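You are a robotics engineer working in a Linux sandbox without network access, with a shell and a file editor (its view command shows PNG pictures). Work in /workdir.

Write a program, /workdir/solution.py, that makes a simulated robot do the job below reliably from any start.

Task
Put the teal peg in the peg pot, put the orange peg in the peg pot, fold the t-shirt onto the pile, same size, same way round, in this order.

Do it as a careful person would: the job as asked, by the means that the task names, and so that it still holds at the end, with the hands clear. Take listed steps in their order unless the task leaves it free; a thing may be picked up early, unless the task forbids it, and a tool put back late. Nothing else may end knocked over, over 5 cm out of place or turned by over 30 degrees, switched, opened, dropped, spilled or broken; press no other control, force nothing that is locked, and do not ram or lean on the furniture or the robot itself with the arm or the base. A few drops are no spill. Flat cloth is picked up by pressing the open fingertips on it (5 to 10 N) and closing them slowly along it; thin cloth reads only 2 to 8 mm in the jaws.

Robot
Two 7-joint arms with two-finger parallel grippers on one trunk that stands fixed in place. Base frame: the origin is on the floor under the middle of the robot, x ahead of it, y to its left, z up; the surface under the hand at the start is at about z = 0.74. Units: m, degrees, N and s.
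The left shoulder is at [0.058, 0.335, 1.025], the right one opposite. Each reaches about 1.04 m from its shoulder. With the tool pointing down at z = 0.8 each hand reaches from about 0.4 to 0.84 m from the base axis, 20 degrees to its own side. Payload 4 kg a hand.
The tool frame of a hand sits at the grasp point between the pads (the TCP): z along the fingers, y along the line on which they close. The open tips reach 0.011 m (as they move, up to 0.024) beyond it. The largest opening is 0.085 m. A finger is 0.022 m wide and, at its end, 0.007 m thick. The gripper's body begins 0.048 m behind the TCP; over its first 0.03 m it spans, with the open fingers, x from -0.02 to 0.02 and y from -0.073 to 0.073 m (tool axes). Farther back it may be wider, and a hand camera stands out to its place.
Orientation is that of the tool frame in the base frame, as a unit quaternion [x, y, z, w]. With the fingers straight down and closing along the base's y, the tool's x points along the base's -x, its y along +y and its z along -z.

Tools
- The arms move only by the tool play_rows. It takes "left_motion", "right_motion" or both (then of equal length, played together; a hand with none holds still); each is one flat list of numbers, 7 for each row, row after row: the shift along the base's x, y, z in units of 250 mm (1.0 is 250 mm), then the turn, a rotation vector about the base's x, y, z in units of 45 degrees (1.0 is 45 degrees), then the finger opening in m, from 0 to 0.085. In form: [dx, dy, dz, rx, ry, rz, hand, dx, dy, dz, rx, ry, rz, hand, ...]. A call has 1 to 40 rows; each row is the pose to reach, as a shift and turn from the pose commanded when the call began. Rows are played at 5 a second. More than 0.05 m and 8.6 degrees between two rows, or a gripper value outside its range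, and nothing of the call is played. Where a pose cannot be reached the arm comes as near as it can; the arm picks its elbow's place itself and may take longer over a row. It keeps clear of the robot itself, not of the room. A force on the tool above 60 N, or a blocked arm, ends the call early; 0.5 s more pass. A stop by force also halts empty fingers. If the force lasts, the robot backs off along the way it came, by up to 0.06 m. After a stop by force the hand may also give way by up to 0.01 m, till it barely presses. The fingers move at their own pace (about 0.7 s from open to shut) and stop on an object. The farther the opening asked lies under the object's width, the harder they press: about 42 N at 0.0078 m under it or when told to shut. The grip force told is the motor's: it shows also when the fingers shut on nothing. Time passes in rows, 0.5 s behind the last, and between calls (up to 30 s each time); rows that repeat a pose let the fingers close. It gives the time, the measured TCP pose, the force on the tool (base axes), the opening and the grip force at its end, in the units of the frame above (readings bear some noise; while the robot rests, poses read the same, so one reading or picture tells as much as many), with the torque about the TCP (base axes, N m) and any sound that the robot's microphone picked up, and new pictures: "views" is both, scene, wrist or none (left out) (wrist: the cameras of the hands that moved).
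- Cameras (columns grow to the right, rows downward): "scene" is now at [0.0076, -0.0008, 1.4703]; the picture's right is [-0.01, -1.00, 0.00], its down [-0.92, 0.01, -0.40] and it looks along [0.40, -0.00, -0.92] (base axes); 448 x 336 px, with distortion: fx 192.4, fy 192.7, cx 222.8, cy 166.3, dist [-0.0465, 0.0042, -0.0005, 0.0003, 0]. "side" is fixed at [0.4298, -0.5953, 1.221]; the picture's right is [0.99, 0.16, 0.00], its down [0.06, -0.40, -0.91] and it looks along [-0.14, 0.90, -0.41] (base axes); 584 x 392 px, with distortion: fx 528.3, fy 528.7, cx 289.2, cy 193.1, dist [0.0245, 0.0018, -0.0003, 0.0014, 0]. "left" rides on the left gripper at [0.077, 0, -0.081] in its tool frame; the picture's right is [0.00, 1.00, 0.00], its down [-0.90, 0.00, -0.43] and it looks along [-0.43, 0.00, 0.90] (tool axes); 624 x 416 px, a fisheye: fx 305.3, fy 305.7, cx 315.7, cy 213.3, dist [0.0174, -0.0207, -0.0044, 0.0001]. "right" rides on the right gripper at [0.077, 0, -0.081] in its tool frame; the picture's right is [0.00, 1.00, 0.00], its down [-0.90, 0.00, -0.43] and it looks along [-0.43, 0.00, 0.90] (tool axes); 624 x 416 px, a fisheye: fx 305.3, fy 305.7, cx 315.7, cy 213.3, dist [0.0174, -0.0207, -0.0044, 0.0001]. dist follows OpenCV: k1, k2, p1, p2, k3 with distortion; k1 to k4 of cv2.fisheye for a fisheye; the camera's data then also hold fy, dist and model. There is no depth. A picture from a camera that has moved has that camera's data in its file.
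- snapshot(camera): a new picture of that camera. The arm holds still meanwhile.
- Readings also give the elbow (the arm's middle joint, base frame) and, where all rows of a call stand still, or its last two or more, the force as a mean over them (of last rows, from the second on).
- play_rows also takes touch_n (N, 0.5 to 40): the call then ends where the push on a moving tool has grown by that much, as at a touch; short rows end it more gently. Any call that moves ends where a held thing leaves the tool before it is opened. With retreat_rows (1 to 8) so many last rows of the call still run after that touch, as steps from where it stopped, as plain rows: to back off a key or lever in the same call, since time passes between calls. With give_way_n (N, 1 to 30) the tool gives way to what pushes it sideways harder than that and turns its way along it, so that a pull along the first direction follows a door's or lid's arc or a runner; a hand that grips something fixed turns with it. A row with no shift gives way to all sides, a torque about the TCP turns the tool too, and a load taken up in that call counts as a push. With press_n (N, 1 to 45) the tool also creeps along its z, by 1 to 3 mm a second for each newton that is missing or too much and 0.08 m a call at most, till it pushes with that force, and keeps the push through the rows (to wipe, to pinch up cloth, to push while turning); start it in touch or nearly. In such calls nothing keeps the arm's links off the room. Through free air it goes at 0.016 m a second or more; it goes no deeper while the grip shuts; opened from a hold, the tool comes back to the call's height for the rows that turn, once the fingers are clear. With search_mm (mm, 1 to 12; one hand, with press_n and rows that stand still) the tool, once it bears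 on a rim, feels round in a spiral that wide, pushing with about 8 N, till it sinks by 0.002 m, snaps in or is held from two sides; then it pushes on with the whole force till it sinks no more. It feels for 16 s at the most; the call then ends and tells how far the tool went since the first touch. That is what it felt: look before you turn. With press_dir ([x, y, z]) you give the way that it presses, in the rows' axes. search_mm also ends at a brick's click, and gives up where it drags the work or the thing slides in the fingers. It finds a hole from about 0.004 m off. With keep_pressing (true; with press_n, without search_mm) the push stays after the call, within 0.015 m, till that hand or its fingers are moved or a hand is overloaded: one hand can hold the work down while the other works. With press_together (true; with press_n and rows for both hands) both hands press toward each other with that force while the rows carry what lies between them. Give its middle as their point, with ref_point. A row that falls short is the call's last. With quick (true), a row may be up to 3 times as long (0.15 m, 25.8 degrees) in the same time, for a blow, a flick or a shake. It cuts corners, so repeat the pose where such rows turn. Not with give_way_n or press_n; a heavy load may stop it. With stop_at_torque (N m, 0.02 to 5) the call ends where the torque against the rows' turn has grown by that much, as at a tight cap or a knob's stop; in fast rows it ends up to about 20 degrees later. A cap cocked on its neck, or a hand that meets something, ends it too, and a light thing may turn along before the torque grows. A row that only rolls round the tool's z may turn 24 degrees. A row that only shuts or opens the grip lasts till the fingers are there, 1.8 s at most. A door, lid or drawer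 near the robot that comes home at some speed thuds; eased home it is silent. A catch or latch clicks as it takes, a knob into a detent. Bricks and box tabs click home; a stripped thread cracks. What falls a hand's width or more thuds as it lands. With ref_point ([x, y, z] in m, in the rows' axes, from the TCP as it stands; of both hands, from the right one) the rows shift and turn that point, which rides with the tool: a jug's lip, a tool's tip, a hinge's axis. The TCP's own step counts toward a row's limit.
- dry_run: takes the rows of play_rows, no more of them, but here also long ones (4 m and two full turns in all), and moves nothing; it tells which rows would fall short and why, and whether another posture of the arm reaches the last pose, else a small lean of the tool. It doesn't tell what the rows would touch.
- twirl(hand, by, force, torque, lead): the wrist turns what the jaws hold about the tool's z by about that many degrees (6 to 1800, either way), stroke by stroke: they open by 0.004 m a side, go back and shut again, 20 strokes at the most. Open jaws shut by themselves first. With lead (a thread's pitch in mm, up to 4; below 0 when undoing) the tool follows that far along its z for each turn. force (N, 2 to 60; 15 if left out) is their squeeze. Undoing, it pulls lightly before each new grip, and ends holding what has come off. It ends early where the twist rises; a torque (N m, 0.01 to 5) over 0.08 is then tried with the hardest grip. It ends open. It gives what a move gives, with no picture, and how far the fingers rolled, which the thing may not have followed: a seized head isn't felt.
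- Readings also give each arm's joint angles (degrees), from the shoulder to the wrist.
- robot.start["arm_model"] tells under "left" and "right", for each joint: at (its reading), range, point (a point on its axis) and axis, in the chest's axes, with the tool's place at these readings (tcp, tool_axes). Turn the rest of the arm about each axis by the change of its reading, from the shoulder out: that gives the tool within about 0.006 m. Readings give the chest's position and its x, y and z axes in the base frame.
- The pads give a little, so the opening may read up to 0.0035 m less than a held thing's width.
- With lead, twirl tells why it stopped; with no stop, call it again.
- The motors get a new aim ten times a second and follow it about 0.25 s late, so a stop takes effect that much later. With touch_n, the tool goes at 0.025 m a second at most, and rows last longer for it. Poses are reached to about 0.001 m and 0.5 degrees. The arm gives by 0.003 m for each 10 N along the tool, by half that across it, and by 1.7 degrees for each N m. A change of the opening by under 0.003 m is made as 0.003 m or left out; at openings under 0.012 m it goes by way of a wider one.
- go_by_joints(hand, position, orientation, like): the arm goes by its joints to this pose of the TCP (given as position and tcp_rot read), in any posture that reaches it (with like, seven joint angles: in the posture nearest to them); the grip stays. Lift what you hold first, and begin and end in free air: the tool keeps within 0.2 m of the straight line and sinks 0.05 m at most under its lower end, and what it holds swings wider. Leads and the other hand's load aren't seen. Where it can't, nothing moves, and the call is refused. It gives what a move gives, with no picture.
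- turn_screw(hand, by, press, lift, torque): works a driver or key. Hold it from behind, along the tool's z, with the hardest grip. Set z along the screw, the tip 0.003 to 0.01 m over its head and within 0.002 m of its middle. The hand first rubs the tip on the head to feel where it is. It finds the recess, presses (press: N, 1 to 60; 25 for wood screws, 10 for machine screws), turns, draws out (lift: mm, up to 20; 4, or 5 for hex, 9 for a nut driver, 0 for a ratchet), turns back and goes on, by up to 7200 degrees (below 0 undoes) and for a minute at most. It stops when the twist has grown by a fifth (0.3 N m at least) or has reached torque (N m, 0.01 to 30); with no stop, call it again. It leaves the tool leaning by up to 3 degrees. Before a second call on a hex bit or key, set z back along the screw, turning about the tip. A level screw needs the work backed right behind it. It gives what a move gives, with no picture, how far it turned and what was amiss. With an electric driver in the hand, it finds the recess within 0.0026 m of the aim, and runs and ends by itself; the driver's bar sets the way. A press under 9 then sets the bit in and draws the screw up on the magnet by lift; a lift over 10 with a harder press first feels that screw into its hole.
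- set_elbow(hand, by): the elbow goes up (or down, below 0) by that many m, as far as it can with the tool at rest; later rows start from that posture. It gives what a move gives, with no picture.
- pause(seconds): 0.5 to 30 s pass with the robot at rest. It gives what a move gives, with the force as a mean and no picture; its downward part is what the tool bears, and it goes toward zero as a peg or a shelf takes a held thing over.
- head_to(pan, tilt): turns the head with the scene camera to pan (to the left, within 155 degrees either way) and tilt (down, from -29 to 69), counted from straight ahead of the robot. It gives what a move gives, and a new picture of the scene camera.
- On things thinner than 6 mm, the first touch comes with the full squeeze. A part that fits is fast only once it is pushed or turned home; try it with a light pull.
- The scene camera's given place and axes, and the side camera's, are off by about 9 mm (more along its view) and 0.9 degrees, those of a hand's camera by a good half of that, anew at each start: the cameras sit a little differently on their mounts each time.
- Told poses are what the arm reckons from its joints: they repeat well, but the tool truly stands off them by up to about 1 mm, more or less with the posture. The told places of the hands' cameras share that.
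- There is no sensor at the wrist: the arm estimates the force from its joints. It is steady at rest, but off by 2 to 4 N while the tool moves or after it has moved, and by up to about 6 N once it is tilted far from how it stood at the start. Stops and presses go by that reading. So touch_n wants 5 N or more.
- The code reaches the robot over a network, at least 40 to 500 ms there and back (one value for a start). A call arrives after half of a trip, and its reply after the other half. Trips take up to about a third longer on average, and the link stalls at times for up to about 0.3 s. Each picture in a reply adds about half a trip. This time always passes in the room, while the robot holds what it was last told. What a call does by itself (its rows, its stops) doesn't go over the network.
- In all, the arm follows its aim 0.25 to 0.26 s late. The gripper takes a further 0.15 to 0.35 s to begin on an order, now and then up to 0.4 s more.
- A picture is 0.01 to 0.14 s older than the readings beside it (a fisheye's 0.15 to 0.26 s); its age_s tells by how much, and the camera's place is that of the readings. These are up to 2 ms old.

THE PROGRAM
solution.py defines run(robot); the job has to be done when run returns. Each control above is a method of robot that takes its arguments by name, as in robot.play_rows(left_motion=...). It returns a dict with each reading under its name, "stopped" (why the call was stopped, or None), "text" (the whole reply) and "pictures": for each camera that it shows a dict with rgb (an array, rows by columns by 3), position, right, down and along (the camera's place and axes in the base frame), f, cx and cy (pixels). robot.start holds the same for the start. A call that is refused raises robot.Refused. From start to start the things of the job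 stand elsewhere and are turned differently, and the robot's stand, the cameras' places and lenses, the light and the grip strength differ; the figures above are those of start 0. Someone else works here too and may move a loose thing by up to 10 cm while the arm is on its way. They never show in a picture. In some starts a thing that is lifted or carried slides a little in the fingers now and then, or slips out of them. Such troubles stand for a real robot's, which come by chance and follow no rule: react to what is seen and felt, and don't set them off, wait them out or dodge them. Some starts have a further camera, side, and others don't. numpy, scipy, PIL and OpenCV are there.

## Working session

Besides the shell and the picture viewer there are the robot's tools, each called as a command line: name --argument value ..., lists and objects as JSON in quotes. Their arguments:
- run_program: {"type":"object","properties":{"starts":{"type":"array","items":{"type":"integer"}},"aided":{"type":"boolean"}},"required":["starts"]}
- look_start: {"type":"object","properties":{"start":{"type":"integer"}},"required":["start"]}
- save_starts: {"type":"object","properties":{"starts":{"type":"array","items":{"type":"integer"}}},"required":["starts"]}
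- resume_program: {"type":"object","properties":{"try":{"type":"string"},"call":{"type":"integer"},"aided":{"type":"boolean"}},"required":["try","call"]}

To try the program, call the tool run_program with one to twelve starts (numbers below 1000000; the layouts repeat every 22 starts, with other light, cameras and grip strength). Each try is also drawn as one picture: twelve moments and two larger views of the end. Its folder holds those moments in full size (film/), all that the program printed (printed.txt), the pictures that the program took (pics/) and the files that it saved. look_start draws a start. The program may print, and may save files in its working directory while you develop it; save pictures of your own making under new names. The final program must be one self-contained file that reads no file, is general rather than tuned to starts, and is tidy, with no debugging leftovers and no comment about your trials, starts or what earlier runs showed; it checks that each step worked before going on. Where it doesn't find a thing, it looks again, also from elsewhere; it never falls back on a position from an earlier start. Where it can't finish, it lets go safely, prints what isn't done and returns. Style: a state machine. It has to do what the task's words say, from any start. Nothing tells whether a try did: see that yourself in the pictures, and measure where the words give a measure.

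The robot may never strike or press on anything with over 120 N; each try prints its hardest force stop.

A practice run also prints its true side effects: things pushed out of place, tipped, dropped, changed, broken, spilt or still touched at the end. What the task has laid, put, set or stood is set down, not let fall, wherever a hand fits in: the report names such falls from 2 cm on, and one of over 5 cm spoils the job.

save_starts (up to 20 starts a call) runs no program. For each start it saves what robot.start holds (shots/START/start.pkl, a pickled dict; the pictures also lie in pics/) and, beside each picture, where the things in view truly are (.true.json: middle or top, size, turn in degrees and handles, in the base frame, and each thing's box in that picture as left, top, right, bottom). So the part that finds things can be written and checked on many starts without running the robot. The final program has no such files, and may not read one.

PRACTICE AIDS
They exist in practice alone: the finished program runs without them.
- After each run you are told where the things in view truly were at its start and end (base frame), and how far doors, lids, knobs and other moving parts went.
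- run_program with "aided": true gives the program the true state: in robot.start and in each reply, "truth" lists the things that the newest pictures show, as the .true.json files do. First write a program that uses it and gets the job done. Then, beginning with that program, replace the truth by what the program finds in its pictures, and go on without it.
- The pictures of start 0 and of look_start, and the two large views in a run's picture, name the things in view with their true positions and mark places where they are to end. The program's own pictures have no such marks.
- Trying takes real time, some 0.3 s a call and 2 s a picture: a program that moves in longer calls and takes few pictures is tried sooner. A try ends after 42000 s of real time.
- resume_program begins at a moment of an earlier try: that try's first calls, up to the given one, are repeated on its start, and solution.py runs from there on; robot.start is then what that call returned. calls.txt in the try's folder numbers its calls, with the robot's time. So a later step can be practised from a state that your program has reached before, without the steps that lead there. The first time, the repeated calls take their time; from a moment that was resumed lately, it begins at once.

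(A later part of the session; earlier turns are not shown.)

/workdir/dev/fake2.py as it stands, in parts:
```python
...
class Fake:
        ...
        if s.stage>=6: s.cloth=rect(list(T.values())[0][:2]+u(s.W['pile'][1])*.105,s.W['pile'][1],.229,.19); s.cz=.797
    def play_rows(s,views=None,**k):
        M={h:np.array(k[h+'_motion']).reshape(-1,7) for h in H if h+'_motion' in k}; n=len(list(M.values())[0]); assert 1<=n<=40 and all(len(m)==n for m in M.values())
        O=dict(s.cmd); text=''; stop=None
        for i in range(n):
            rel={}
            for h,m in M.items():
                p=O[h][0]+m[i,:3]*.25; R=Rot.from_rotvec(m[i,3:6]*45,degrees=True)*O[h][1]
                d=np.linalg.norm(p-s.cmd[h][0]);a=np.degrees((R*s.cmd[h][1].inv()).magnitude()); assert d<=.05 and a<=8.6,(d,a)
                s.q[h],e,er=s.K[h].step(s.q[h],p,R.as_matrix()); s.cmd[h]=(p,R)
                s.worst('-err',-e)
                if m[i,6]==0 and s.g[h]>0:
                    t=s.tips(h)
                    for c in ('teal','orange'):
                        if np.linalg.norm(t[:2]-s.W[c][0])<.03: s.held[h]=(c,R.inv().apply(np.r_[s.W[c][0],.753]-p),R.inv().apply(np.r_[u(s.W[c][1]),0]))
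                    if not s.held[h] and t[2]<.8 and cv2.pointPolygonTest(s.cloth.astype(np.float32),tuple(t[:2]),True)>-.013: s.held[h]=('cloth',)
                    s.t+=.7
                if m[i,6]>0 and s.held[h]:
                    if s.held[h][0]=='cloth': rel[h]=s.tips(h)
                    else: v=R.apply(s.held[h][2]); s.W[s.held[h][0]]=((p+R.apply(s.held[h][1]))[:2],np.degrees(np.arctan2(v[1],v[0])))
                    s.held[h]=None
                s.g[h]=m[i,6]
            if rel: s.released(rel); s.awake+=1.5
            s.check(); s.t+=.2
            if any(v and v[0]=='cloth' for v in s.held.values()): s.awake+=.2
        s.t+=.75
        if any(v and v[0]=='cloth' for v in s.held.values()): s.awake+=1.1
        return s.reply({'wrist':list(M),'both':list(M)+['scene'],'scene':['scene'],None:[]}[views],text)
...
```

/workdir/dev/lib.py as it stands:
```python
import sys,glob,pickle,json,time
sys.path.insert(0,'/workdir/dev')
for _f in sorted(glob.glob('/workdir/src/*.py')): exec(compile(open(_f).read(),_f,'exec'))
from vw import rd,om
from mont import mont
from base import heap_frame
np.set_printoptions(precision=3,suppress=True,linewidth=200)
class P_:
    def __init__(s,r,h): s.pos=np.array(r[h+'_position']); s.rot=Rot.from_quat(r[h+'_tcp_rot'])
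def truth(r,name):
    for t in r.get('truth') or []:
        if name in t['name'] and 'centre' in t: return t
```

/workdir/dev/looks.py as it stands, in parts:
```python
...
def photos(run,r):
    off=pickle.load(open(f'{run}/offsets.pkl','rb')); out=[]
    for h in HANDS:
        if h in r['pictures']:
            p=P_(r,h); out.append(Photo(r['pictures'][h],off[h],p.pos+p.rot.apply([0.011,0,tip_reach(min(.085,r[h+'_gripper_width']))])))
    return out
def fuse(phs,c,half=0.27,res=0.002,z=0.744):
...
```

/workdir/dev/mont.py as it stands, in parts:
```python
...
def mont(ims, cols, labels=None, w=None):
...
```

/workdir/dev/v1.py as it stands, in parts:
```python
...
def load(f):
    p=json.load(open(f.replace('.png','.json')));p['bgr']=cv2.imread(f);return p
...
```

run_program --starts '[66,67,68,69,70,71,72,73,74,75,76,77]' --aided true

```text
start 66: the program ran to its end; ended at 120 s after 51 calls; force stops 0; side effects: none; picture: runs/008_start66/film.png
truly, at the start (base frame, m): teal peg middle [0.343, 0.136, 0.748], turned -1.0 degrees; peg pot top [0.522, 0.25, 0.75], turned -118.0 degrees; orange peg middle [0.369, 0.228, 0.752], turned -71.0 degrees; yellow t-shirt middle [0.351, -0.04, 0.775], its own corners (two of the hem, then the upper outer ends) [[0.305, -0.037, 0.743], [0.344, -0.051, 0.741], [0.383, -0.119, 0.741], [0.351, 0.065, 0.741]], the middle of its top edge [0.406, -0.036, 0.746], 21% lying open; peg pot middle [0.522, 0.25, 0.766], turned -118.0 degrees; peg mat middle [0.465, 0.281, 0.743], turned -118.0 degrees
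truly, at the end (base frame, m): teal peg middle [0.529, 0.272, 0.758], turned -27.0 degrees; peg pot top [0.522, 0.25, 0.75], turned -118.0 degrees; orange peg middle [0.513, 0.234, 0.758], turned -28.0 degrees; yellow t-shirt middle [0.519, -0.022, 0.748], its own corners (two of the hem, then the upper outer ends) [[0.726, 0.072, 0.757], [0.685, -0.08, 0.746], [0.432, -0.201, 0.755], [0.384, 0.091, 0.752]], the middle of its top edge [0.327, -0.03, 0.744], 76% lying open; peg pot middle [0.522, 0.25, 0.766], turned -118.0 degrees; peg mat middle [0.465, 0.281, 0.743], turned -118.0 degrees; folded blue t-shirt middle [0.377, -0.467, 0.78], turned -70.0 degrees; folded green t-shirt middle [0.386, -0.458, 0.759], turned -72.0 degrees; clothes board middle [0.38, -0.461, 0.744], turned -71.0 degrees
Stuck: not flat

start 67: the program ran to its end; ended at 217 s after 91 calls; force stops 0; side effects: none; picture: runs/008_start67/film.png
truly, at the start (base frame, m): teal peg middle [0.398, 0.088, 0.753], turned -152.0 degrees; peg pot top [0.575, 0.172, 0.75], turned -68.0 degrees; orange peg middle [0.375, 0.255, 0.748], turned 132.0 degrees; yellow t-shirt middle [0.469, -0.026, 0.775], its own corners (two of the hem, then the upper outer ends) [[0.425, -0.04, 0.743], [0.466, -0.039, 0.741], [0.527, -0.088, 0.741], [0.429, 0.069, 0.747]], the middle of its top edge [0.519, -0.002, 0.747], 21% lying open; peg pot middle [0.575, 0.172, 0.766], turned -68.0 degrees; peg mat middle [0.515, 0.148, 0.743], turned -68.0 degrees
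truly, at the end (base frame, m): teal peg middle [0.57, 0.19, 0.758], turned -159.0 degrees; peg pot top [0.575, 0.171, 0.75], turned -68.0 degrees; orange peg middle [0.583, 0.153, 0.758], turned -158.0 degrees; yellow t-shirt middle [0.521, -0.075, 0.745], its own corners (two of the hem, then the upper outer ends) [[0.738, 0.071, 0.75], [0.744, -0.184, 0.76], [0.454, -0.306, 0.748], [0.38, 0.113, 0.753]], the middle of its top edge [0.322, -0.09, 0.747], 94% lying open; peg mat middle [0.514, 0.147, 0.743], turned -68.0 degrees; peg pot middle [0.575, 0.171, 0.766], turned -68.0 degrees; folded blue t-shirt middle [0.551, -0.474, 0.78], turned -91.0 degrees; folded green t-shirt middle [0.561, -0.472, 0.759], turned -93.0 degrees; clothes board middle [0.556, -0.469, 0.744], turned -92.0 degrees
Stuck: the step fold_first_side keeps failing

start 68: the program ran to its end; ended at 208 s after 85 calls; force stops 0; side effects: none; picture: runs/008_start68/film.png
truly, at the start (base frame, m): teal peg middle [0.346, 0.082, 0.748], turned 167.0 degrees; peg pot top [0.616, 0.165, 0.75], turned -85.0 degrees; orange peg middle [0.478, 0.106, 0.754], turned -52.0 degrees; yellow t-shirt middle [0.473, -0.146, 0.775], its own corners (two of the hem, then the upper outer ends) [[0.427, -0.145, 0.743], [0.466, -0.157, 0.741], [0.507, -0.224, 0.741], [0.468, -0.042, 0.741]], the middle of its top edge [0.527, -0.139, 0.746], 20% lying open; peg mat middle [0.552, 0.159, 0.743], turned -85.0 degrees; peg pot middle [0.616, 0.165, 0.766], turned -85.0 degrees
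truly, at the end (base frame, m): teal peg middle [0.617, 0.184, 0.758], turned -175.0 degrees; peg pot top [0.617, 0.165, 0.75], turned -85.0 degrees; orange peg middle [0.623, 0.147, 0.758], turned 4.0 degrees; yellow t-shirt middle [0.539, -0.082, 0.746], its own corners (two of the hem, then the upper outer ends) [[0.757, 0.041, 0.744], [0.753, -0.19, 0.754], [0.48, -0.299, 0.755], [0.4, 0.105, 0.747]], the middle of its top edge [0.338, -0.096, 0.744], 90% lying open; peg pot middle [0.617, 0.165, 0.766], turned -85.0 degrees; peg mat middle [0.552, 0.159, 0.743], turned -85.0 degrees; folded blue t-shirt middle [0.499, -0.565, 0.78], turned -111.0 degrees; folded green t-shirt middle [0.508, -0.562, 0.759], turned -113.0 degrees; clothes board middle [0.506, -0.563, 0.744], turned -112.0 degrees
Stuck: the step fold_first_side keeps failing

start 69: the program ran to its end; ended at 112 s after 45 calls; force stops 0; side effects: washing tee is still touched; picture: runs/008_start69/film.png
truly, at the start (base frame, m): teal peg middle [0.359, 0.001, 0.754], turned 110.0 degrees; peg pot top [0.52, 0.089, 0.75], turned -85.0 degrees; orange peg middle [0.418, 0.08, 0.754], turned -91.0 degrees; yellow t-shirt middle [0.365, -0.263, 0.775], its own corners (two of the hem, then the upper outer ends) [[0.319, -0.264, 0.743], [0.359, -0.275, 0.741], [0.404, -0.339, 0.741], [0.355, -0.159, 0.741]], the middle of its top edge [0.419, -0.254, 0.746], 20% lying open; peg pot middle [0.52, 0.089, 0.766], turned -85.0 degrees; peg mat middle [0.455, 0.083, 0.743], turned -85.0 degrees; folded blue t-shirt middle [0.35, -0.618, 0.78], turned -89.0 degrees; folded green t-shirt middle [0.36, -0.615, 0.759], turned -92.0 degrees; clothes board middle [0.355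, -0.614, 0.744], turned -90.0 degrees
truly, at the end (base frame, m): teal peg middle [0.522, 0.109, 0.758], turned -174.0 degrees; peg pot top [0.52, 0.089, 0.75], turned -85.0 degrees; orange peg middle [0.523, 0.068, 0.758], turned 4.0 degrees; yellow t-shirt middle [0.268, -0.238, 0.971], its own corners (two of the hem, then the upper outer ends) [[0.236, -0.141, 1.203], [0.253, -0.369, 1.196], [0.295, -0.398, 0.864], [0.218, -0.142, 0.84]], the middle of its top edge [0.279, -0.233, 0.767], 24% lying open
Stuck: lost the cloth

start 70: the program ran to its end; ended at 180 s after 72 calls; force stops 0; side effects: none; picture: runs/008_start70/film.png
truly, at the start (base frame, m): teal peg middle [0.415, 0.17, 0.753], turned 37.0 degrees; peg pot top [0.614, 0.183, 0.75], turned -89.0 degrees; orange peg middle [0.512, 0.181, 0.754], turned -95.0 degrees; yellow t-shirt middle [0.531, -0.216, 0.775], its own corners (two of the hem, then the upper outer ends) [[0.485, -0.207, 0.743], [0.522, -0.226, 0.741], [0.552, -0.299, 0.741], [0.543, -0.112, 0.741]], the middle of its top edge [0.586, -0.219, 0.746], 20% lying open; peg mat middle [0.549, 0.182, 0.743], turned -89.0 degrees; peg pot middle [0.614, 0.183, 0.766], turned -89.0 degrees; folded blue t-shirt middle [0.5, -0.55, 0.78], turned -72.0 degrees; folded green t-shirt middle [0.508, -0.54, 0.759], turned -74.0 degrees
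truly, at the end (base frame, m): teal peg middle [0.616, 0.202, 0.758], turned 0.0 degrees; peg pot top [0.614, 0.183, 0.75], turned -89.0 degrees; orange peg middle [0.619, 0.161, 0.758], turned -179.0 degrees; yellow t-shirt middle [0.54, -0.113, 0.749], its own corners (two of the hem, then the upper outer ends) [[0.413, 0.046, 0.742], [0.398, -0.263, 0.75], [0.512, -0.304, 0.757], [0.568, 0.105, 0.741]], the middle of its top edge [0.63, -0.119, 0.742], 51% lying open; peg mat middle [0.549, 0.182, 0.743], turned -89.0 degrees; peg pot middle [0.614, 0.183, 0.766], turned -89.0 degrees; folded blue t-shirt middle [0.5, -0.55, 0.78], turned -72.0 degrees; folded green t-shirt middle [0.508, -0.54, 0.759], turned -74.0 degrees; clothes board middle [0.503, -0.544, 0.744], turned -73.0 degrees
Stuck: the step turn_over keeps failing

start 71: the program ran to its end; ended at 262 s after 100 calls; force stops 0; side effects: none; picture: runs/008_start71/film.png
truly, at the start (base frame, m): teal peg middle [0.309, 0.285, 0.748], turned -93.0 degrees; peg pot top [0.547, 0.261, 0.75], turned -101.0 degrees; orange peg middle [0.424, 0.214, 0.754], turned -83.0 degrees; yellow t-shirt middle [0.495, 0.035, 0.775], its own corners (two of the hem, then the upper outer ends) [[0.451, 0.047, 0.743], [0.486, 0.026, 0.741], [0.511, -0.049, 0.741], [0.515, 0.138, 0.741]], the middle of its top edge [0.55, 0.029, 0.746], 20% lying open; peg pot middle [0.547, 0.261, 0.766], turned -101.0 degrees; peg mat middle [0.483, 0.274, 0.743], turned -101.0 degrees; folded blue t-shirt middle [0.513, -0.375, 0.78], turned -75.0 degrees; folded green t-shirt middle [0.522, -0.363, 0.759], turned -78.0 degrees; clothes board middle [0.516, -0.37, 0.744], turned -77.0 degrees
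truly, at the end (base frame, m): teal peg middle [0.552, 0.284, 0.758], turned 173.0 degrees; peg pot top [0.547, 0.261, 0.75], turned -101.0 degrees; orange peg middle [0.543, 0.241, 0.758], turned -12.0 degrees; yellow t-shirt middle [0.543, -0.06, 0.747], its own corners (two of the hem, then the upper outer ends) [[0.766, 0.024, 0.744], [0.762, -0.157, 0.744], [0.456, -0.241, 0.75], [0.44, 0.018, 0.78]], the middle of its top edge [0.338, -0.043, 0.742], 72% lying open; peg pot middle [0.547, 0.261, 0.766], turned -101.0 degrees; peg mat middle [0.483, 0.273, 0.743], turned -101.0 degrees; folded blue t-shirt middle [0.513, -0.375, 0.78], turned -75.0 degrees; folded green t-shirt middle [0.522, -0.363, 0.759], turned -78.0 degrees; clothes board middle [0.516, -0.37, 0.744], turned -77.0 degrees
Stuck: the step fold_second_side keeps failing

start 72: the program ran to its end; ended at 114 s after 45 calls; force stops 0; side effects: washing tee is still touched; picture: runs/008_start72/film.png
truly, at the start (base frame, m): teal peg middle [0.403, 0.175, 0.754], turned 16.0 degrees; peg pot top [0.51, 0.222, 0.75], turned -96.0 degrees; orange peg middle [0.261, 0.206, 0.748], turned 77.0 degrees; yellow t-shirt middle [0.442, -0.054, 0.775], its own corners (two of the hem, then the upper outer ends) [[0.398, -0.04, 0.743], [0.433, -0.062, 0.741], [0.454, -0.138, 0.741], [0.466, 0.048, 0.741]], the middle of its top edge [0.497, -0.062, 0.746], 21% lying open; peg pot middle [0.51, 0.222, 0.766], turned -96.0 degrees; peg mat middle [0.445, 0.228, 0.743], turned -96.0 degrees
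truly, at the end (base frame, m): teal peg middle [0.513, 0.242, 0.758], turned -5.0 degrees; peg pot top [0.51, 0.222, 0.75], turned -96.0 degrees; orange peg middle [0.51, 0.205, 0.758], turned -4.0 degrees; yellow t-shirt middle [0.271, -0.092, 0.974], its own corners (two of the hem, then the upper outer ends) [[0.241, 0.033, 1.176], [0.3, -0.229, 1.196], [0.29, -0.252, 0.885], [0.216, 0.054, 0.844]], the middle of its top edge [0.228, -0.111, 0.771], 17% lying open
Stuck: lost the cloth

start 73: the program ran to its end; ended at 192 s after 72 calls; force stops 0; side effects: none; picture: runs/008_start73/film.png
truly, at the start (base frame, m): teal peg middle [0.393, 0.145, 0.752], turned 154.0 degrees; peg pot top [0.599, 0.167, 0.75], turned -86.0 degrees; orange peg middle [0.467, 0.083, 0.754], turned -76.0 degrees; yellow t-shirt middle [0.451, -0.126, 0.775], its own corners (two of the hem, then the upper outer ends) [[0.405, -0.124, 0.743], [0.445, -0.137, 0.741], [0.485, -0.205, 0.741], [0.449, -0.022, 0.741]], the middle of its top edge [0.506, -0.121, 0.746], 20% lying open; peg mat middle [0.534, 0.163, 0.743], turned -86.0 degrees; peg pot middle [0.599, 0.167, 0.766], turned -86.0 degrees
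truly, at the end (base frame, m): teal peg middle [0.601, 0.19, 0.758], turned -176.0 degrees; peg pot top [0.599, 0.167, 0.75], turned -86.0 degrees; orange peg middle [0.602, 0.15, 0.758], turned 3.0 degrees; yellow t-shirt middle [0.502, -0.125, 0.749], its own corners (two of the hem, then the upper outer ends) [[0.312, 0.041, 0.742], [0.301, -0.253, 0.742], [0.568, -0.325, 0.75], [0.6, 0.086, 0.742]], the middle of its top edge [0.625, -0.125, 0.742], 75% lying open; peg mat middle [0.534, 0.163, 0.743], turned -86.0 degrees; peg pot middle [0.599, 0.167, 0.766], turned -86.0 degrees; folded blue t-shirt middle [0.544, -0.568, 0.78], turned -116.0 degrees; folded green t-shirt middle [0.553, -0.563, 0.759], turned -118.0 degrees; clothes board middle [0.551, -0.566, 0.744], turned -117.0 degrees
Stuck: the step turn_over keeps failing

start 74: the program ran to its end; ended at 338 s after 139 calls; force stops 0; side effects: none; picture: runs/008_start74/film.png
truly, at the start (base frame, m): teal peg middle [0.381, 0.177, 0.754], turned -6.0 degrees; peg pot top [0.544, 0.236, 0.75], turned -80.0 degrees; orange peg middle [0.443, 0.219, 0.754], turned -86.0 degrees; yellow t-shirt middle [0.416, -0.095, 0.775], its own corners (two of the hem, then the upper outer ends) [[0.372, -0.106, 0.743], [0.413, -0.108, 0.741], [0.471, -0.16, 0.741], [0.383, 0.004, 0.741]], the middle of its top edge [0.467, -0.074, 0.746], 21% lying open; peg pot middle [0.544, 0.236, 0.766], turned -80.0 degrees; peg mat middle [0.48, 0.225, 0.743], turned -80.0 degrees
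truly, at the end (base frame, m): teal peg middle [0.551, 0.265, 0.758], turned 14.0 degrees; peg pot top [0.552, 0.244, 0.75], turned -78.0 degrees; orange peg middle [0.557, 0.224, 0.758], turned -169.0 degrees; yellow t-shirt middle [0.524, -0.128, 0.746], its own corners (two of the hem, then the upper outer ends) [[0.734, -0.093, 0.756], [0.753, -0.24, 0.747], [0.467, -0.189, 0.749], [0.425, -0.129, 0.762]], the middle of its top edge [0.329, -0.105, 0.742], 65% lying open; peg pot middle [0.552, 0.244, 0.766], turned -78.0 degrees; peg mat middle [0.489, 0.23, 0.743], turned -77.0 degrees; folded blue t-shirt middle [0.552, -0.519, 0.78], turned -104.0 degrees; folded green t-shirt middle [0.561, -0.519, 0.759], turned -107.0 degrees; clothes board middle [0.558, -0.516, 0.744], turned -106.0 degrees
Stuck: the step fold_second_side keeps failing

start 75: the program ran to its end; ended at 121 s after 49 calls; force stops 0; side effects: none; picture: runs/008_start75/film.png
truly, at the start (base frame, m): teal peg middle [0.589, 0.119, 0.754], turned -25.0 degrees; peg pot top [0.718, 0.106, 0.75], turned -87.0 degrees; orange peg middle [0.456, 0.129, 0.748], turned -166.0 degrees; yellow t-shirt middle [0.685, -0.176, 0.775], its own corners (two of the hem, then the upper outer ends) [[0.64, -0.189, 0.743], [0.682, -0.189, 0.741], [0.742, -0.239, 0.741], [0.648, -0.078, 0.741]], the middle of its top edge [0.735, -0.153, 0.746], 21% lying open; peg mat middle [0.653, 0.102, 0.743], turned -87.0 degrees; peg pot middle [0.718, 0.106, 0.766], turned -87.0 degrees
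truly, at the end (base frame, m): teal peg middle [0.719, 0.127, 0.758], turned 2.0 degrees; peg pot top [0.718, 0.106, 0.75], turned -87.0 degrees; orange peg middle [0.721, 0.085, 0.758], turned -177.0 degrees; yellow t-shirt middle [0.669, -0.151, 0.749], its own corners (two of the hem, then the upper outer ends) [[0.787, -0.029, 0.755], [0.777, -0.221, 0.78], [0.585, -0.361, 0.75], [0.553, 0.037, 0.765]], the middle of its top edge [0.486, -0.162, 0.746], 65% lying open; peg mat middle [0.653, 0.102, 0.743], turned -87.0 degrees; peg pot middle [0.718, 0.106, 0.766], turned -87.0 degrees; folded blue t-shirt middle [0.651, -0.544, 0.78], turned -82.0 degrees; folded green t-shirt middle [0.663, -0.533, 0.759], turned -84.0 degrees; clothes board middle [0.656, -0.539, 0.744], turned -83.0 degrees
Stuck: not flat

start 76: the program ran to its end; ended at 256 s after 92 calls; force stops 0; side effects: none; picture: runs/008_start76/film.png
truly, at the start (base frame, m): teal peg middle [0.47, 0.166, 0.748], turned -97.0 degrees; peg pot top [0.722, 0.18, 0.75], turned -93.0 degrees; orange peg middle [0.6, 0.158, 0.754], turned -3.0 degrees; yellow t-shirt middle [0.631, -0.176, 0.775], its own corners (two of the hem, then the upper outer ends) [[0.589, -0.194, 0.743], [0.63, -0.189, 0.741], [0.695, -0.233, 0.741], [0.584, -0.083, 0.741]], the middle of its top edge [0.679, -0.148, 0.746], 21% lying open; peg mat middle [0.658, 0.184, 0.743], turned -93.0 degrees; peg pot middle [0.722, 0.18, 0.766], turned -93.0 degrees; folded blue t-shirt middle [0.592, -0.532, 0.78], turned -63.0 degrees
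truly, at the end (base frame, m): teal peg middle [0.728, 0.2, 0.758], turned 176.0 degrees; peg pot top [0.723, 0.18, 0.75], turned -93.0 degrees; orange peg middle [0.723, 0.159, 0.758], turned -4.0 degrees; yellow t-shirt middle [0.623, -0.085, 0.746], its own corners (two of the hem, then the upper outer ends) [[0.847, 0.037, 0.747], [0.848, -0.22, 0.75], [0.556, -0.288, 0.741], [0.51, 0.136, 0.741]], the middle of its top edge [0.418, -0.092, 0.745], 92% lying open; peg pot middle [0.723, 0.18, 0.766], turned -93.0 degrees; peg mat middle [0.658, 0.184, 0.743], turned -93.0 degrees; folded blue t-shirt middle [0.592, -0.532, 0.78], turned -63.0 degrees; folded green t-shirt middle [0.599, -0.528, 0.759], turned -66.0 degrees; clothes board middle [0.595, -0.526, 0.744], turned -64.0 degrees
Stuck: the step fold_first_side keeps failing

start 77: the program ran to its end; ended at 252 s after 93 calls; force stops 0; side effects: none; picture: runs/008_start77/film.png
truly, at the start (base frame, m): teal peg middle [0.318, -0.009, 0.748], turned 2.0 degrees; peg pot top [0.572, 0.084, 0.75], turned -110.0 degrees; orange peg middle [0.447, 0.032, 0.752], turned -118.0 degrees; yellow t-shirt middle [0.503, -0.225, 0.775], its own corners (two of the hem, then the upper outer ends) [[0.458, -0.238, 0.743], [0.5, -0.238, 0.741], [0.559, -0.289, 0.741], [0.467, -0.127, 0.741]], the middle of its top edge [0.553, -0.202, 0.746], 21% lying open; peg pot middle [0.572, 0.084, 0.766], turned -110.0 degrees; peg mat middle [0.511, 0.106, 0.743], turned -110.0 degrees
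truly, at the end (base frame, m): teal peg middle [0.582, 0.099, 0.758], turned -20.0 degrees; peg pot top [0.572, 0.084, 0.75], turned -110.0 degrees; orange peg middle [0.568, 0.063, 0.758], turned 159.0 degrees; yellow t-shirt middle [0.53, -0.133, 0.745], its own corners (two of the hem, then the upper outer ends) [[0.755, -0.007, 0.744], [0.744, -0.258, 0.752], [0.457, -0.346, 0.754], [0.398, 0.034, 0.748]], the middle of its top edge [0.33, -0.135, 0.747], 90% lying open; peg pot middle [0.572, 0.084, 0.766], turned -110.0 degrees; peg mat middle [0.511, 0.106, 0.743], turned -110.0 degrees
Stuck: the step fold_first_side keeps failing
```

```bash
cd /workdir; ls runs | grep 008; for n in 66 67 68 69 70 71 72 73 74 75 76 77; do echo "$n: $(grep -h PINCH runs/008_start$n/log.txt | python3 -c "
import sys
print(' ; '.join(p['tag'][:11]+' '+'/'.join(f'{v[3]*1000:.1f}' for v in p['hands'].values()) for p in (eval(l[9:]) for l in sys.stdin)))") $(tail -n 3 runs/008_start$n/log.txt | grep -o '\[+[0-9]*\]' | tail -1)"; done; HALF=0.28 python3 dev/looks.py 008 "range(66,78)" spread_by_cuffs 0.0019 4 1
```

```text
008_start66
008_start67
008_start68
008_start69
008_start70
008_start71
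008_start72
008_start73
008_start74
008_start75
008_start76
008_start77
66: spread_by_c 4.4/3.2 ; turn_over 2.0/1.6 [+1327]
67: spread_by_c 4.3/3.6 ; turn_over 1.7/1.7 ; fold_first_ 0.0/0.0 ; fold_first_ 0.0/0.0 ; fold_first_ 0.0/0.0 ; fold_first_ 0.0/0.0 [+1990]
68: spread_by_c 4.4/3.6 ; turn_over 1.7/2.1 ; fold_first_ 0.0/0.0 ; fold_first_ 0.0/0.0 ; fold_first_ 0.0/0.0 ; fold_first_ 0.0/0.0 [+1921]
69: spread_by_c 4.0/4.0 ; turn_over 1.6/1.6 
70: spread_by_c 4.0/4.5 ; turn_over 0.0/0.0 ; turn_over 0.0/0.0 ; turn_over 0.0/0.0 ; turn_over 0.0/0.0 [+2111]
71: spread_by_c 4.4/3.7 ; turn_over 0.0/0.0 ; turn_over 1.6/1.6 ; fold_first_ 1.2/1.6 ; fold_second 0.0/0.0 ; fold_second 0.0/0.0 ; fold_second 0.0/0.0 ; fold_second 0.0/0.0 [+2299]
72: spread_by_c 4.3/4.9 ; turn_over 1.3/1.6 
73: spread_by_c 3.8/3.2 ; turn_over 0.0/0.0 ; turn_over 0.0/0.0 ; turn_over 0.0/0.0 ; turn_over 0.0/0.0 [+1643]
74: spread_by_c 3.9/4.8 ; turn_over 0.0/0.0 ; turn_over 0.0/0.0 ; turn_over 0.0/0.0 ; turn_over 2.1/2.1 ; fold_first_ 0.0/0.0 ; fold_first_ 0.0/0.0 ; fold_first_ 2.1/2.1 ; fold_second 0.0/0.0 ; fold_second 0.0/0.0 ; fold_second 0.0/0.0 ; fold_second 0.0/0.0 [+3204]
75: spread_by_c 4.0/3.6 ; turn_over 2.0/2.0 [+1097]
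76: spread_by_c 3.6/3.9 ; turn_over 1.6/1.6 ; fold_first_ 0.0/0.0 ; fold_first_ 0.0/0.0 ; fold_first_ 0.0/0.0 ; fold_first_ 0.0/0.0 [+2234]
77: spread_by_c 4.8/4.3 ; turn_over 0.0/0.0 ; turn_over 1.7/1.7 ; fold_first_ 0.0/0.0 ; fold_first_ 0.0/0.0 ; fold_first_ 0.0/0.0 ; fold_first_ 0.0/0.0 [+2227]
```

View /workdir/tmp/a.png

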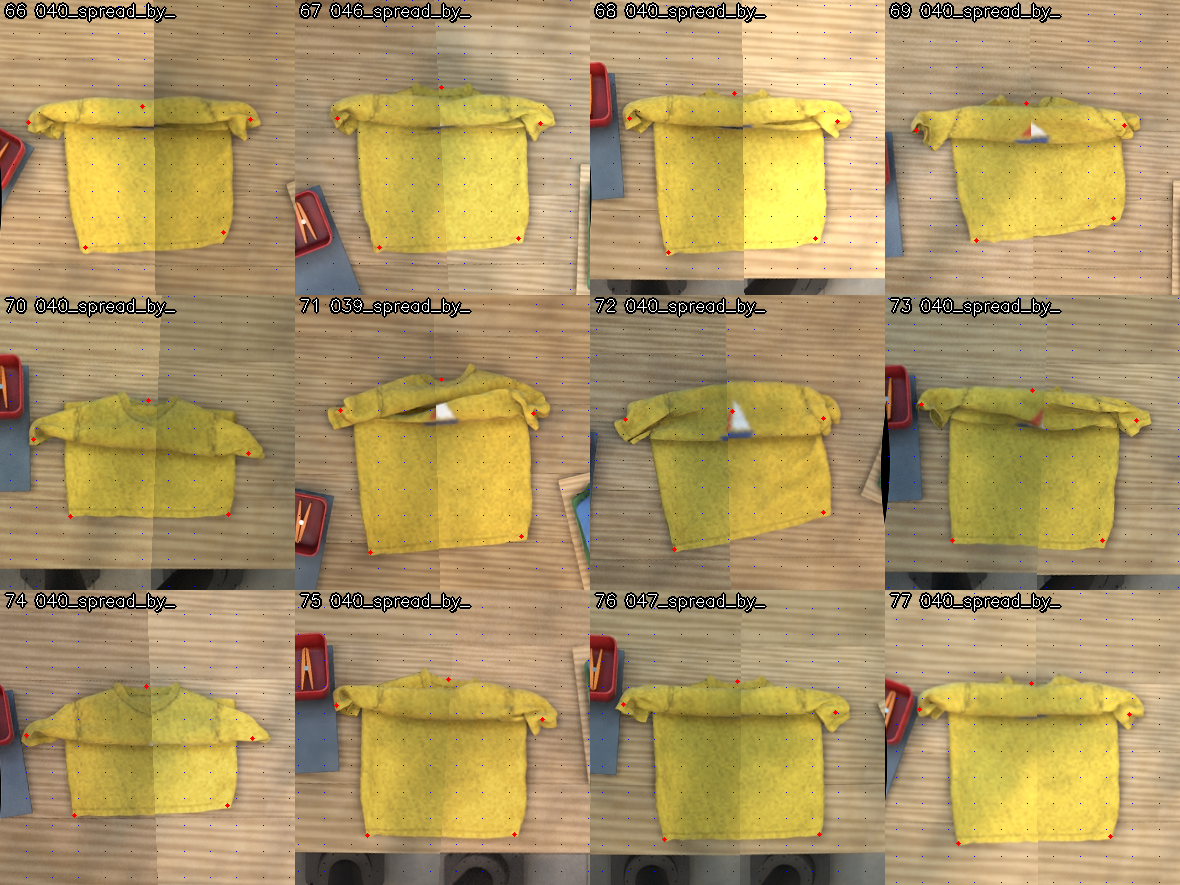

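```bash
cd /workdir; python3 dev/pins.py 008 "[67,68,71,74,76,77]" fold_first 0.0017 4 0.26 1; cp tmp/a.png tmp/b.png; python3 - <<'E'
import sys; sys.path.insert(0,'/workdir/dev')
from looks import *
ims=[];lab=[]
for n in (66,75):
    run=f'/workdir/runs/008_start{n}'; r=pickle.load(open(sorted(glob.glob(run+'/r*_turn_over.pkl'))[-1],'rb')); s=truth(r,'yellow')
    ims.append(fuse(photos(run,r),np.array(s['centre'][:2]),.26,.0017)[0]); lab.append(n)
b=cv2.imread('tmp/b.png'); m=mont(ims,2,lab); b[-m.shape[0]:,-m.shape[1]:]=m; cv2.imwrite('tmp/a.png',b)
E
for n in 67 73; do grep -v TRUE runs/008_start$n/log.txt | sed -n '/== turn_over/,$p' | sed -E 's/play_rows //; s/ j\[[^]]*\]//g' | cut -c1-200 | head -26; done
```

```text
== turn_over
    lane {'origin': [0.3096, -0.085], 'angle': 0.4}
47 [+947] turn_over pinch<pinch n7 t111.7  | l [0.522, 0.003, 0.793] F[-0.2, 1.2, -0.7] w0.0305 | r [0.532, -0.238, 0.793] F[-0.1, -1.8, -0.6] w0.0295
48 [+964] turn_over pinch<pinch n2 t112.7  | l [0.523, 0.003, 0.766] F[0.5, 1.8, 7.4] w0.0305 | r [0.534, -0.238, 0.766] F[-0.8, -1.7, 6.6] w0.03
49 [+1008] turn_over pinch<pinch n2 t114.2  | l [0.524, 0.002, 0.766] F[2.1, 1.3, 6.9] w0.0017 | r [0.536, -0.238, 0.767] F[1.0, -0.9, 6.6] w0.0017
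    PINCH {'tag': 'turn_over', 'call': 47, 'hands': {'left': ([0.5212, 0.0021, 0.7385], 273.6, 0.03, 0.0017), 'right': ([0.5321, -0.238, 0.7385], 93.6, 0.03, 0.0017)}}
50 [+1075] turn_over carry<carry n14 t117.8  | l [0.277, 0.038, 1.224] F[0.6, 1.7, -1.3] w0.0017 | r [0.278, -0.207, 1.224] F[0.5, -1.4, -1.0] w0.0017
     ! taken
52 [+1160] turn_over carry<carry n16 t122.5  | l [0.741, 0.04, 0.773] F[0.2, 1.8, -1.2] w0.0017 | r [0.746, -0.201, 0.774] F[1.6, -1.8, 0.3] w0.0017
     ! taken
54 [+1206] turn_over release<turn_over n4 t124.7  | l [0.762, 0.041, 0.823] F[-0.2, 0.8, -0.5] w0.0295 | r [0.766, -0.202, 0.824] F[0.6, -1.9, -2.3] w0.0295
55 [+1217] turn_over look<spread n10 t127.5  | l [0.527, 0.038, 1.017] F[0.3, -0.5, -0.6] w0.0852 | r [0.528, -0.204, 1.017] F[0.6, 0.0, 0.9] w0.0852
    spread {'origin': [0.3093, -0.085], 'angle': 0.4} len 0.45 area 0.1351
== fold_first_side
56 [+1233] fold_first_side pinch<pinch n26 t133.7  | l [0.708, 0.062, 0.794] F[0.0, 0.1, 0.0] w0.03 | r [0.355, 0.06, 0.794] F[-2.4, -1.5, -0.3] w0.03
57 [+1250] fold_first_side pinch<pinch n2 t134.6  | l [0.709, 0.062, 0.768] F[0.0, 0.1, 4.1] w0.03 | r [0.356, 0.061, 0.767] F[-1.4, -2.8, 4.6] w0.03
58 [+1288] fold_first_side pinch<pinch n2 t136.2  | l [0.709, 0.061, 0.768] F[0.8, -0.8, 3.7] w0.0017 | r [0.357, 0.06, 0.768] F[-0.7, -3.1, 5.0] w0.0
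59 [+1308] fold_first_side pinch<pinch n2 t137.2  | r [0.356, 0.062, 0.766] F[-1.2, -0.7, 6.3] w0.0439
60 [+1341] fold_first_side pinch<pinch n2 t139.0  | r [0.359, 0.06, 0.767] F[-1.3, -4.2, 7.8] w0.0
61 [+1378] fold_first_side let_go<pinch n1 t140.8  | l [0.708, 0.061, 0.768] F[0.7, 0.5, -0.6] w0.0295 | r [0.358, 0.061, 0.767] F[-2.5, -1.8, -0.6] w0.03
62 [+1397] fold_first_side let_go<pinch n3 t142.8  | l [0.708, 0.062, 0.865] F[0.8, 1.4, -0.6] w0.0295 | r [0.356, 0.058, 0.86] F[-1.3, -1.9, -0.8] w0.03
    PINCH {'tag': 'fold_first_side', 'call': 56, 'hands': {'left': ([0.716, 0.0626, 0.7423], 184.3, 0.03, 0.0), 'right': ([0.3655, 0.0688, 0.745], 224.3, 0.03, 0.0)}}
63 [+1405] fold_first_side fold_side<fold_first_side n7 t145.7  | l [0.708, 0.063, 0.92] F[0.4, 0.3, -1.2] w0.0295 | r [0.383, -0.214, 0.843] F[-1.3, -2.0, -2.5] w0.03
64 [+1420] fold_first_side look<spread n20 t150.3  | l [0.526, 0.024, 1.017] F[-1.2, 1.9, -0.3] w0.0847 | r [0.544, -0.216, 1.017] F[-0.3, -1.7, -2.1] w0.0852
    spread {'origin': [0.3121, -0.1139], 'angle': 4.3} len 0.447 area 0.1373
== fold_first_side
== turn_over
    lane {'origin': [0.3156, -0.1343], 'angle': -2.2}
41 [+777] turn_over pinch<pinch n24 t107.3  | l [0.328, 0.008, 0.794] F[0.5, -1.1, -1.2] w0.0291 | r [0.32, -0.241, 0.792] F[1.3, -1.0, 1.0] w0.0291
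42 [+791] turn_over pinch<pinch n2 t108.3  | l [0.328, 0.008, 0.766] F[0.7, -0.6, 7.3] w0.0294 | r [0.322, -0.24, 0.766] F[1.3, -1.4, 9.2] w0.0294
43 [+827] turn_over pinch<pinch n2 t110.0  | l [0.33, 0.007, 0.767] F[1.0, -1.0, 7.7] w0.0 | r [0.323, -0.24, 0.766] F[3.0, 0.2, 10.6] w0.0
44 [+868] turn_over pinch<pinch n2 t111.7  | l [0.329, 0.007, 0.763] F[2.1, -1.1, 6.1] w0.0454 | r [0.321, -0.24, 0.762] F[0.3, 0.5, 8.8] w0.0451
45 [+909] turn_over pinch<pinch n2 t113.5  | l [0.33, 0.006, 0.766] F[1.5, -2.1, 11.8] w0.0 | r [0.321, -0.24, 0.766] F[-0.2, -0.3, 19.5] w0.0
46 [+972] turn_over let_go<pinch n1 t116.0  | l [0.33, 0.007, 0.767] F[0.4, -1.9, 0.4] w0.0301 | r [0.321, -0.24, 0.767] F[1.4, 0.3, 0.1] w0.0301
47 [+998] turn_over let_go<pinch n3 t117.2  | l [0.327, 0.009, 0.861] F[-0.1, -0.3, -0.7] w0.0301 | r [0.32, -0.24, 0.86] F[-0.5, 1.6, 0.4] w0.0301
    PINCH {'tag': 'turn_over', 'call': 41, 'hands': {'left': ([0.3287, 0.0082, 0.7385], 88.1, 0.03, 0.0), 'right': ([0.321, -0.24, 0.7385], 88.1, 0.03, 0.0)}}
48 [+1015] turn_over look<spread n25 t122.8  | l [0.482, -0.02, 1.018] F[0.4, -0.9, -0.1] w0.0829 | r [0.473, -0.262, 1.017] F[-0.6, 1.4, -0.2] w0.0829
    spread {'origin': [0.3177, -0.1344], 'angle': -2.2} len 0.315 area 0.1017
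== turn_over
    lane {'origin': [0.3156, -0.1343], 'angle': -2.2}
49 [+1035] turn_over pinch<pinch n24 t130.6  | l [0.326, 0.013, 0.794] F[-0.2, -0.3, -0.7] w0.0301 | r [0.316, -0.244, 0.793] F[0.6, -0.4, 0.0] w0.0301
50 [+1049] turn_over pinch<pinch n2 t131.6  | l [0.327, 0.013, 0.766] F[0.7, 0.2, 6.9] w0.0301 | r [0.317, -0.244, 0.766] F[0.5, 0.4, 9.0] w0.0304
51 [+1087] turn_over pinch<pinch n2 t133.2  | l [0.328, 0.012, 0.767] F[1.1, -0.2, 6.2] w0.0006 | r [0.318, -0.243, 0.767] F[3.9, 0.5, 7.6] w0.0
52 [+1121] turn_over pinch<pinch n2 t134.8  | l [0.327, 0.012, 0.762] F[-0.3, -1.0, 5.3] w0.0451 | r [0.316, -0.244, 0.763] F[-0.2, 0.5, 7.8] w0.0454
53 [+1156] turn_over pinch<pinch n2 t136.6  | l [0.327, 0.011, 0.766] F[-0.1, -0.2, 12.3] w0.0006 | r [0.318, -0.244, 0.766] F[1.7, 0.4, 17.5] w0.0
54 [+1210] turn_over let_go<pinch n1 t139.0  | l [0.327, 0.011, 0.768] F[0.2, -1.5, -0.4] w0.0294 | r [0.318, -0.244, 0.767] F[0.3, 1.1, 2.4] w0.0301
55 [+1233] turn_over let_go<pinch n3 t140.4  | l [0.327, 0.013, 0.86] F[-0.1, -1.7, -0.4] w0.0294 | r [0.316, -0.245, 0.861] F[2.0, -0.1, -0.3] w0.0301
    PINCH {'tag': 'turn_over', 'call': 49, 'hands': {'left': ([0.3269, 0.0127, 0.7385], 87.4, 0.03, 0.0), 'right': ([0.3158, -0.2446, 0.7389], 87.4, 0.03, 0.0)}}
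56 [+1251] turn_over look<spread n25 t146.1  | l [0.479, -0.02, 1.018] F[1.3, 0.1, 1.1] w0.0851 | r [0.47, -0.262, 1.018] F[0.3, 0.4, 0.5] w0.0829
    spread {'origin': [0.3084, -0.1341], 'angle': -2.2} len 0.324 area 0.1046
== turn_over
    lane {'origin': [0.3156, -0.1343], 'angle': -2.2}
```

View /workdir/tmp/a.png

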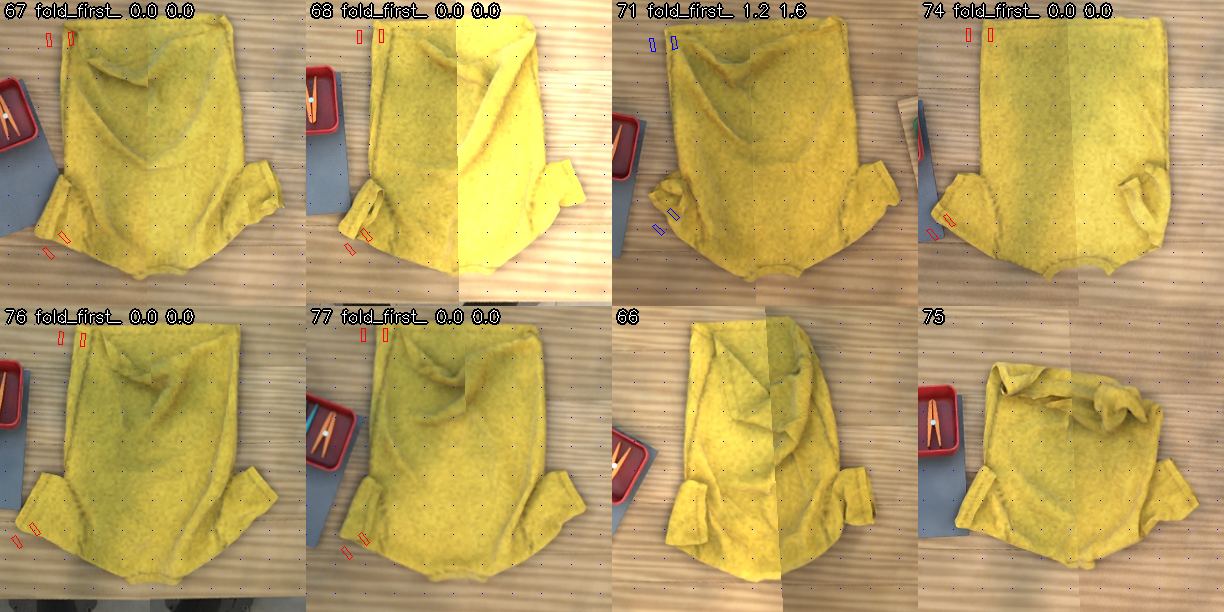

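```bash
cd /workdir; for n in 69 72 75; do echo "#$n"; grep -v "TRUE\|taken" runs/008_start$n/log.txt | sed -n '/== turn_over/,$p' | sed -E 's/play_rows //' | cut -c1-330 | sed -n '5,12p'; done; echo '#74'; grep -v "TRUE\|taken" runs/008_start74/log.txt | sed -n '/== turn_over/,$p' | sed -E 's/play_rows //; s/ j\[[^]]*\]//g' | grep "pinch<\|carry" | grep "w0.00\|w0.0 \|w0.0$" | cut -c1-170 | head -24; python3 dev/pins.py 008 "[70,74,73,67]" turn_over 0.0014 3 0.27 4; python3 - <<'E'
import cv2
im=cv2.imread('/workdir/tmp/a.png'); print(im.shape)
E
```

```text
#69
43 [+915] turn_over pinch<pinch n2 t104.6  | l [0.368, -0.149, 0.766] F[1.2, 0.0, 4.3] w0.0016 j[43, 56, -28, 79, 30, 52, 3] | r [0.396, -0.387, 0.766] F[1.6, 0.2, 7.9] w0.0016 j[-9, 34, 2, 127, -3, 19, -69]
    PINCH {'tag': 'turn_over', 'call': 41, 'hands': {'left': ([0.3661, -0.1482, 0.7385], 97.9, 0.03, 0.0016), 'right': ([0.395, -0.3875, 0.7385], 97.9, 0.03, 0.0016)}}
44 [+1071] turn_over carry<carry n28 t111.6  | l [0.243, -0.108, 1.223] F[-0.4, 0.3, -1.4] w0.0016 j[64, 18, -5, 53, 2, 100, -136] | r [0.257, -0.352, 1.225] F[0.0, 1.1, 0.0] w0.0008 j[-3, -22, 2, 91, 1, 99, -81]
== put_down
#72
43 [+876] turn_over pinch<pinch n2 t107.2  | l [0.329, -0.018, 0.766] F[2.1, 1.9, 9.3] w0.0013 j[35, 44, -25, 107, 30, 36, -3] | r [0.393, -0.275, 0.767] F[2.4, 3.4, 7.9] w0.0016 j[11, 34, 3, 128, -5, 18, -80]
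    PINCH {'tag': 'turn_over', 'call': 41, 'hands': {'left': ([0.3264, -0.017, 0.7385], 103.2, 0.03, 0.0013), 'right': ([0.3891, -0.276, 0.7385], 103.2, 0.03, 0.0016)}}
44 [+1021] turn_over carry<carry n28 t113.4  | l [0.256, 0.046, 1.224] F[0.8, -2.4, 1.0] w0.0004 j[43, 0, -12, 74, 0, 98, -135] | r [0.303, -0.22, 1.223] F[-0.1, 3.2, -1.7] w0.0016 j[22, -11, -2, 84, -1, 99, -102]
== put_down
#75
43 [+753] turn_over pinch<pinch n2 t104.2  | l [0.417, -0.051, 0.766] F[0.5, -0.2, 6.0] w0.002 j[33, 50, -24, 90, 27, 45, 22] | r [0.416, -0.296, 0.767] F[2.3, 1.0, 11.3] w0.002 j[7, 35, 3, 124, -5, 21, -91]
    PINCH {'tag': 'turn_over', 'call': 41, 'hands': {'left': ([0.4154, -0.0502, 0.7385], 90.0, 0.03, 0.002), 'right': ([0.4121, -0.2965, 0.7385], 90.0, 0.03, 0.002)}}
44 [+900] turn_over carry<carry n30 t110.9  | l [0.36, -0.04, 1.223] F[-0.8, -1.4, -1.9] w0.0016 j[53, 18, 4, 54, -2, 99, -133] | r [0.359, -0.29, 1.224] F[0.0, 2.8, -0.6] w0.002 j[13, -6, 5, 80, 1, 98, -98]
46 [+996] turn_over carry<carry n17 t115.1  | l [0.818, -0.037, 0.772] F[-2.8, 0.9, -0.6] w0.0016 j[27, 74, 8, 32, -10, 48, -112] | r [0.824, -0.287, 0.773] F[0.5, 2.5, -0.3] w0.002 j[5, 72, 7, 34, -7, 64, -91]
48 [+1052] turn_over release<turn_over n4 t117.9  | l [0.839, -0.036, 0.82] F[-1.9, 2.4, -1.8] w0.0296 j[26, 72, 8, 31, -10, 48, -112] | r [0.844, -0.288, 0.823] F[1.4, 1.2, -0.6] w0.03 j[4, 69, 7, 31, -7, 65, -91]
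49 [+1097] turn_over look<spread n10 t120.5  | l [0.594, -0.034, 1.018] F[-1.3, 0.8, -0.3] w0.0853 j[37, 47, 8, 40, -6, 89, -122] | r [0.611, -0.286, 1.018] F[0.1, 1.3, 1.2] w0.0853 j[9, 35, 8, 63, -4, 83, -91]
    spread {'origin': [0.4827, -0.1661], 'angle': 0.3} len 0.35 area 0.0969
#74
43 [+943] turn_over pinch<pinch n2 t110.3  | l [0.588, 0.057, 0.769] F[-1.5, -0.7, 12.2] w0.0021 | r [0.595, -0.21, 0.769] F[-2.2, 0.7, 11.0] w0.0
45 [+1046] turn_over pinch<pinch n2 t112.8  | r [0.599, -0.211, 0.768] F[1.1, 0.3, 14.0] w0.0
51 [+1270] turn_over pinch<pinch n2 t130.8  | l [0.589, 0.058, 0.769] F[-1.7, 0.2, 10.4] w0.0 | r [0.595, -0.209, 0.769] F[-2.6, 0.9, 11.1] w0.0
53 [+1390] turn_over pinch<pinch n2 t134.2  | l [0.594, 0.059, 0.769] F[2.0, -1.0, 14.7] w0.0 | r [0.6, -0.21, 0.768] F[3.1, -0.4, 13.0] w0.0012
59 [+1560] turn_over pinch<pinch n2 t149.1  | l [0.597, 0.056, 0.769] F[-1.4, -1.1, 9.3] w0.0 | r [0.601, -0.211, 0.769] F[-2.3, -0.6, 11.3] w0.0
61 [+1639] turn_over pinch<pinch n2 t152.3  | l [0.601, 0.057, 0.769] F[2.4, -1.0, 13.2] w0.0016 | r [0.605, -0.212, 0.768] F[2.8, 0.4, 12.9] w0.0
67 [+1816] turn_over pinch<pinch n2 t163.6  | l [0.604, 0.056, 0.769] F[-2.5, -1.8, 8.6] w0.0021 | r [0.605, -0.211, 0.769] F[-3.2, 1.8, 12.0] w0.0007
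69 [+1888] turn_over pinch<pinch n2 t166.6  | r [0.609, -0.212, 0.769] F[1.8, 0.5, 13.2] w0.0021
70 [+1963] turn_over carry<carry n14 t170.8  | l [0.793, 0.068, 1.213] F[-0.3, -1.7, -0.5] w0.0016 | r [0.803, -0.209, 1.215] F[-0.2, 0.7, 0.1] w0.0021
72 [+2033] turn_over carry<carry n16 t175.0  | l [0.348, 0.046, 0.771] F[1.4, -2.2, 0.1] w0.0016 | r [0.358, -0.222, 0.772] F[0.4, 0.9, 0.2] w0.0021
78 [+2135] fold_first_side pinch<pinch n2 t188.9  | l [0.712, 0.078, 0.768] F[-0.3, -1.8, 3.9] w0.0021 | r [0.383, 0.137, 0.772] F[0.4, 1.0, 3.8] w0.0
80 [+2184] fold_first_side pinch<pinch n2 t191.6  | r [0.384, 0.137, 0.771] F[0.6, -2.6, 9.4] w0.0
87 [+2282] fold_first_side pinch<pinch n2 t211.3  | l [0.708, 0.085, 0.768] F[-0.3, -2.4, 3.4] w0.0021 | r [0.388, 0.136, 0.772] F[-1.2, 2.3, 2.6] w0.0
89 [+2319] fold_first_side pinch<pinch n2 t214.1  | r [0.387, 0.137, 0.772] F[-3.0, 0.1, 7.9] w0.0
96 [+2417] fold_first_side pinch<pinch n2 t232.8  | l [0.706, 0.093, 0.768] F[-0.8, -2.0, 4.9] w0.0021 | r [0.395, 0.134, 0.772] F[-2.1, 0.4, 9.9] w0.0
98 [+2466] fold_first_side pinch<pinch n2 t235.7  | r [0.398, 0.132, 0.772] F[2.2, -2.6, 14.0] w0.0021
99 [+2517] fold_first_side carry<carry n12 t238.8  | l [0.71, -0.051, 0.774] F[1.2, -0.6, 1.6] w0.0021 | r [0.398, -0.101, 0.776] F[1.3, 1.3, 1.2] w0.0021
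106 [+2603] fold_second_side pinch<pinch n2 t256.8  | l [0.406, -0.226, 0.768] F[2.2, 0.0, 5.6] w0.0021 | r [0.721, -0.219, 0.768] F[0.0, 1.6, 4.3] w0.0
108 [+2653] fold_second_side pinch<pinch n2 t260.3  | r [0.721, -0.219, 0.767] F[-1.3, 1.7, 8.3] w0.0
115 [+2761] fold_second_side pinch<pinch n2 t279.3  | l [0.402, -0.23, 0.769] F[0.9, -0.2, 4.3] w0.0021 | r [0.72, -0.228, 0.768] F[0.0, 2.8, 5.3] w0.0
117 [+2829] fold_second_side pinch<pinch n2 t282.7  | r [0.721, -0.228, 0.767] F[-1.2, 1.0, 7.5] w0.0
124 [+2926] fold_second_side pinch<pinch n2 t300.6  | l [0.386, -0.232, 0.769] F[2.2, -0.4, 5.4] w0.0016 | r [0.72, -0.239, 0.768] F[-0.2, 2.8, 4.6] w0.0
126 [+2959] fold_second_side pinch<pinch n2 t303.4  | r [0.721, -0.238, 0.768] F[-1.3, 2.9, 6.1] w0.0
133 [+3078] fold_second_side pinch<pinch n2 t323.4  | l [0.413, -0.246, 0.769] F[0.6, 0.7, 3.6] w0.0016 | r [0.722, -0.248, 0.768] F[0.0, 2.0, 3.6] w0.0
(1930, 1158, 3)
```

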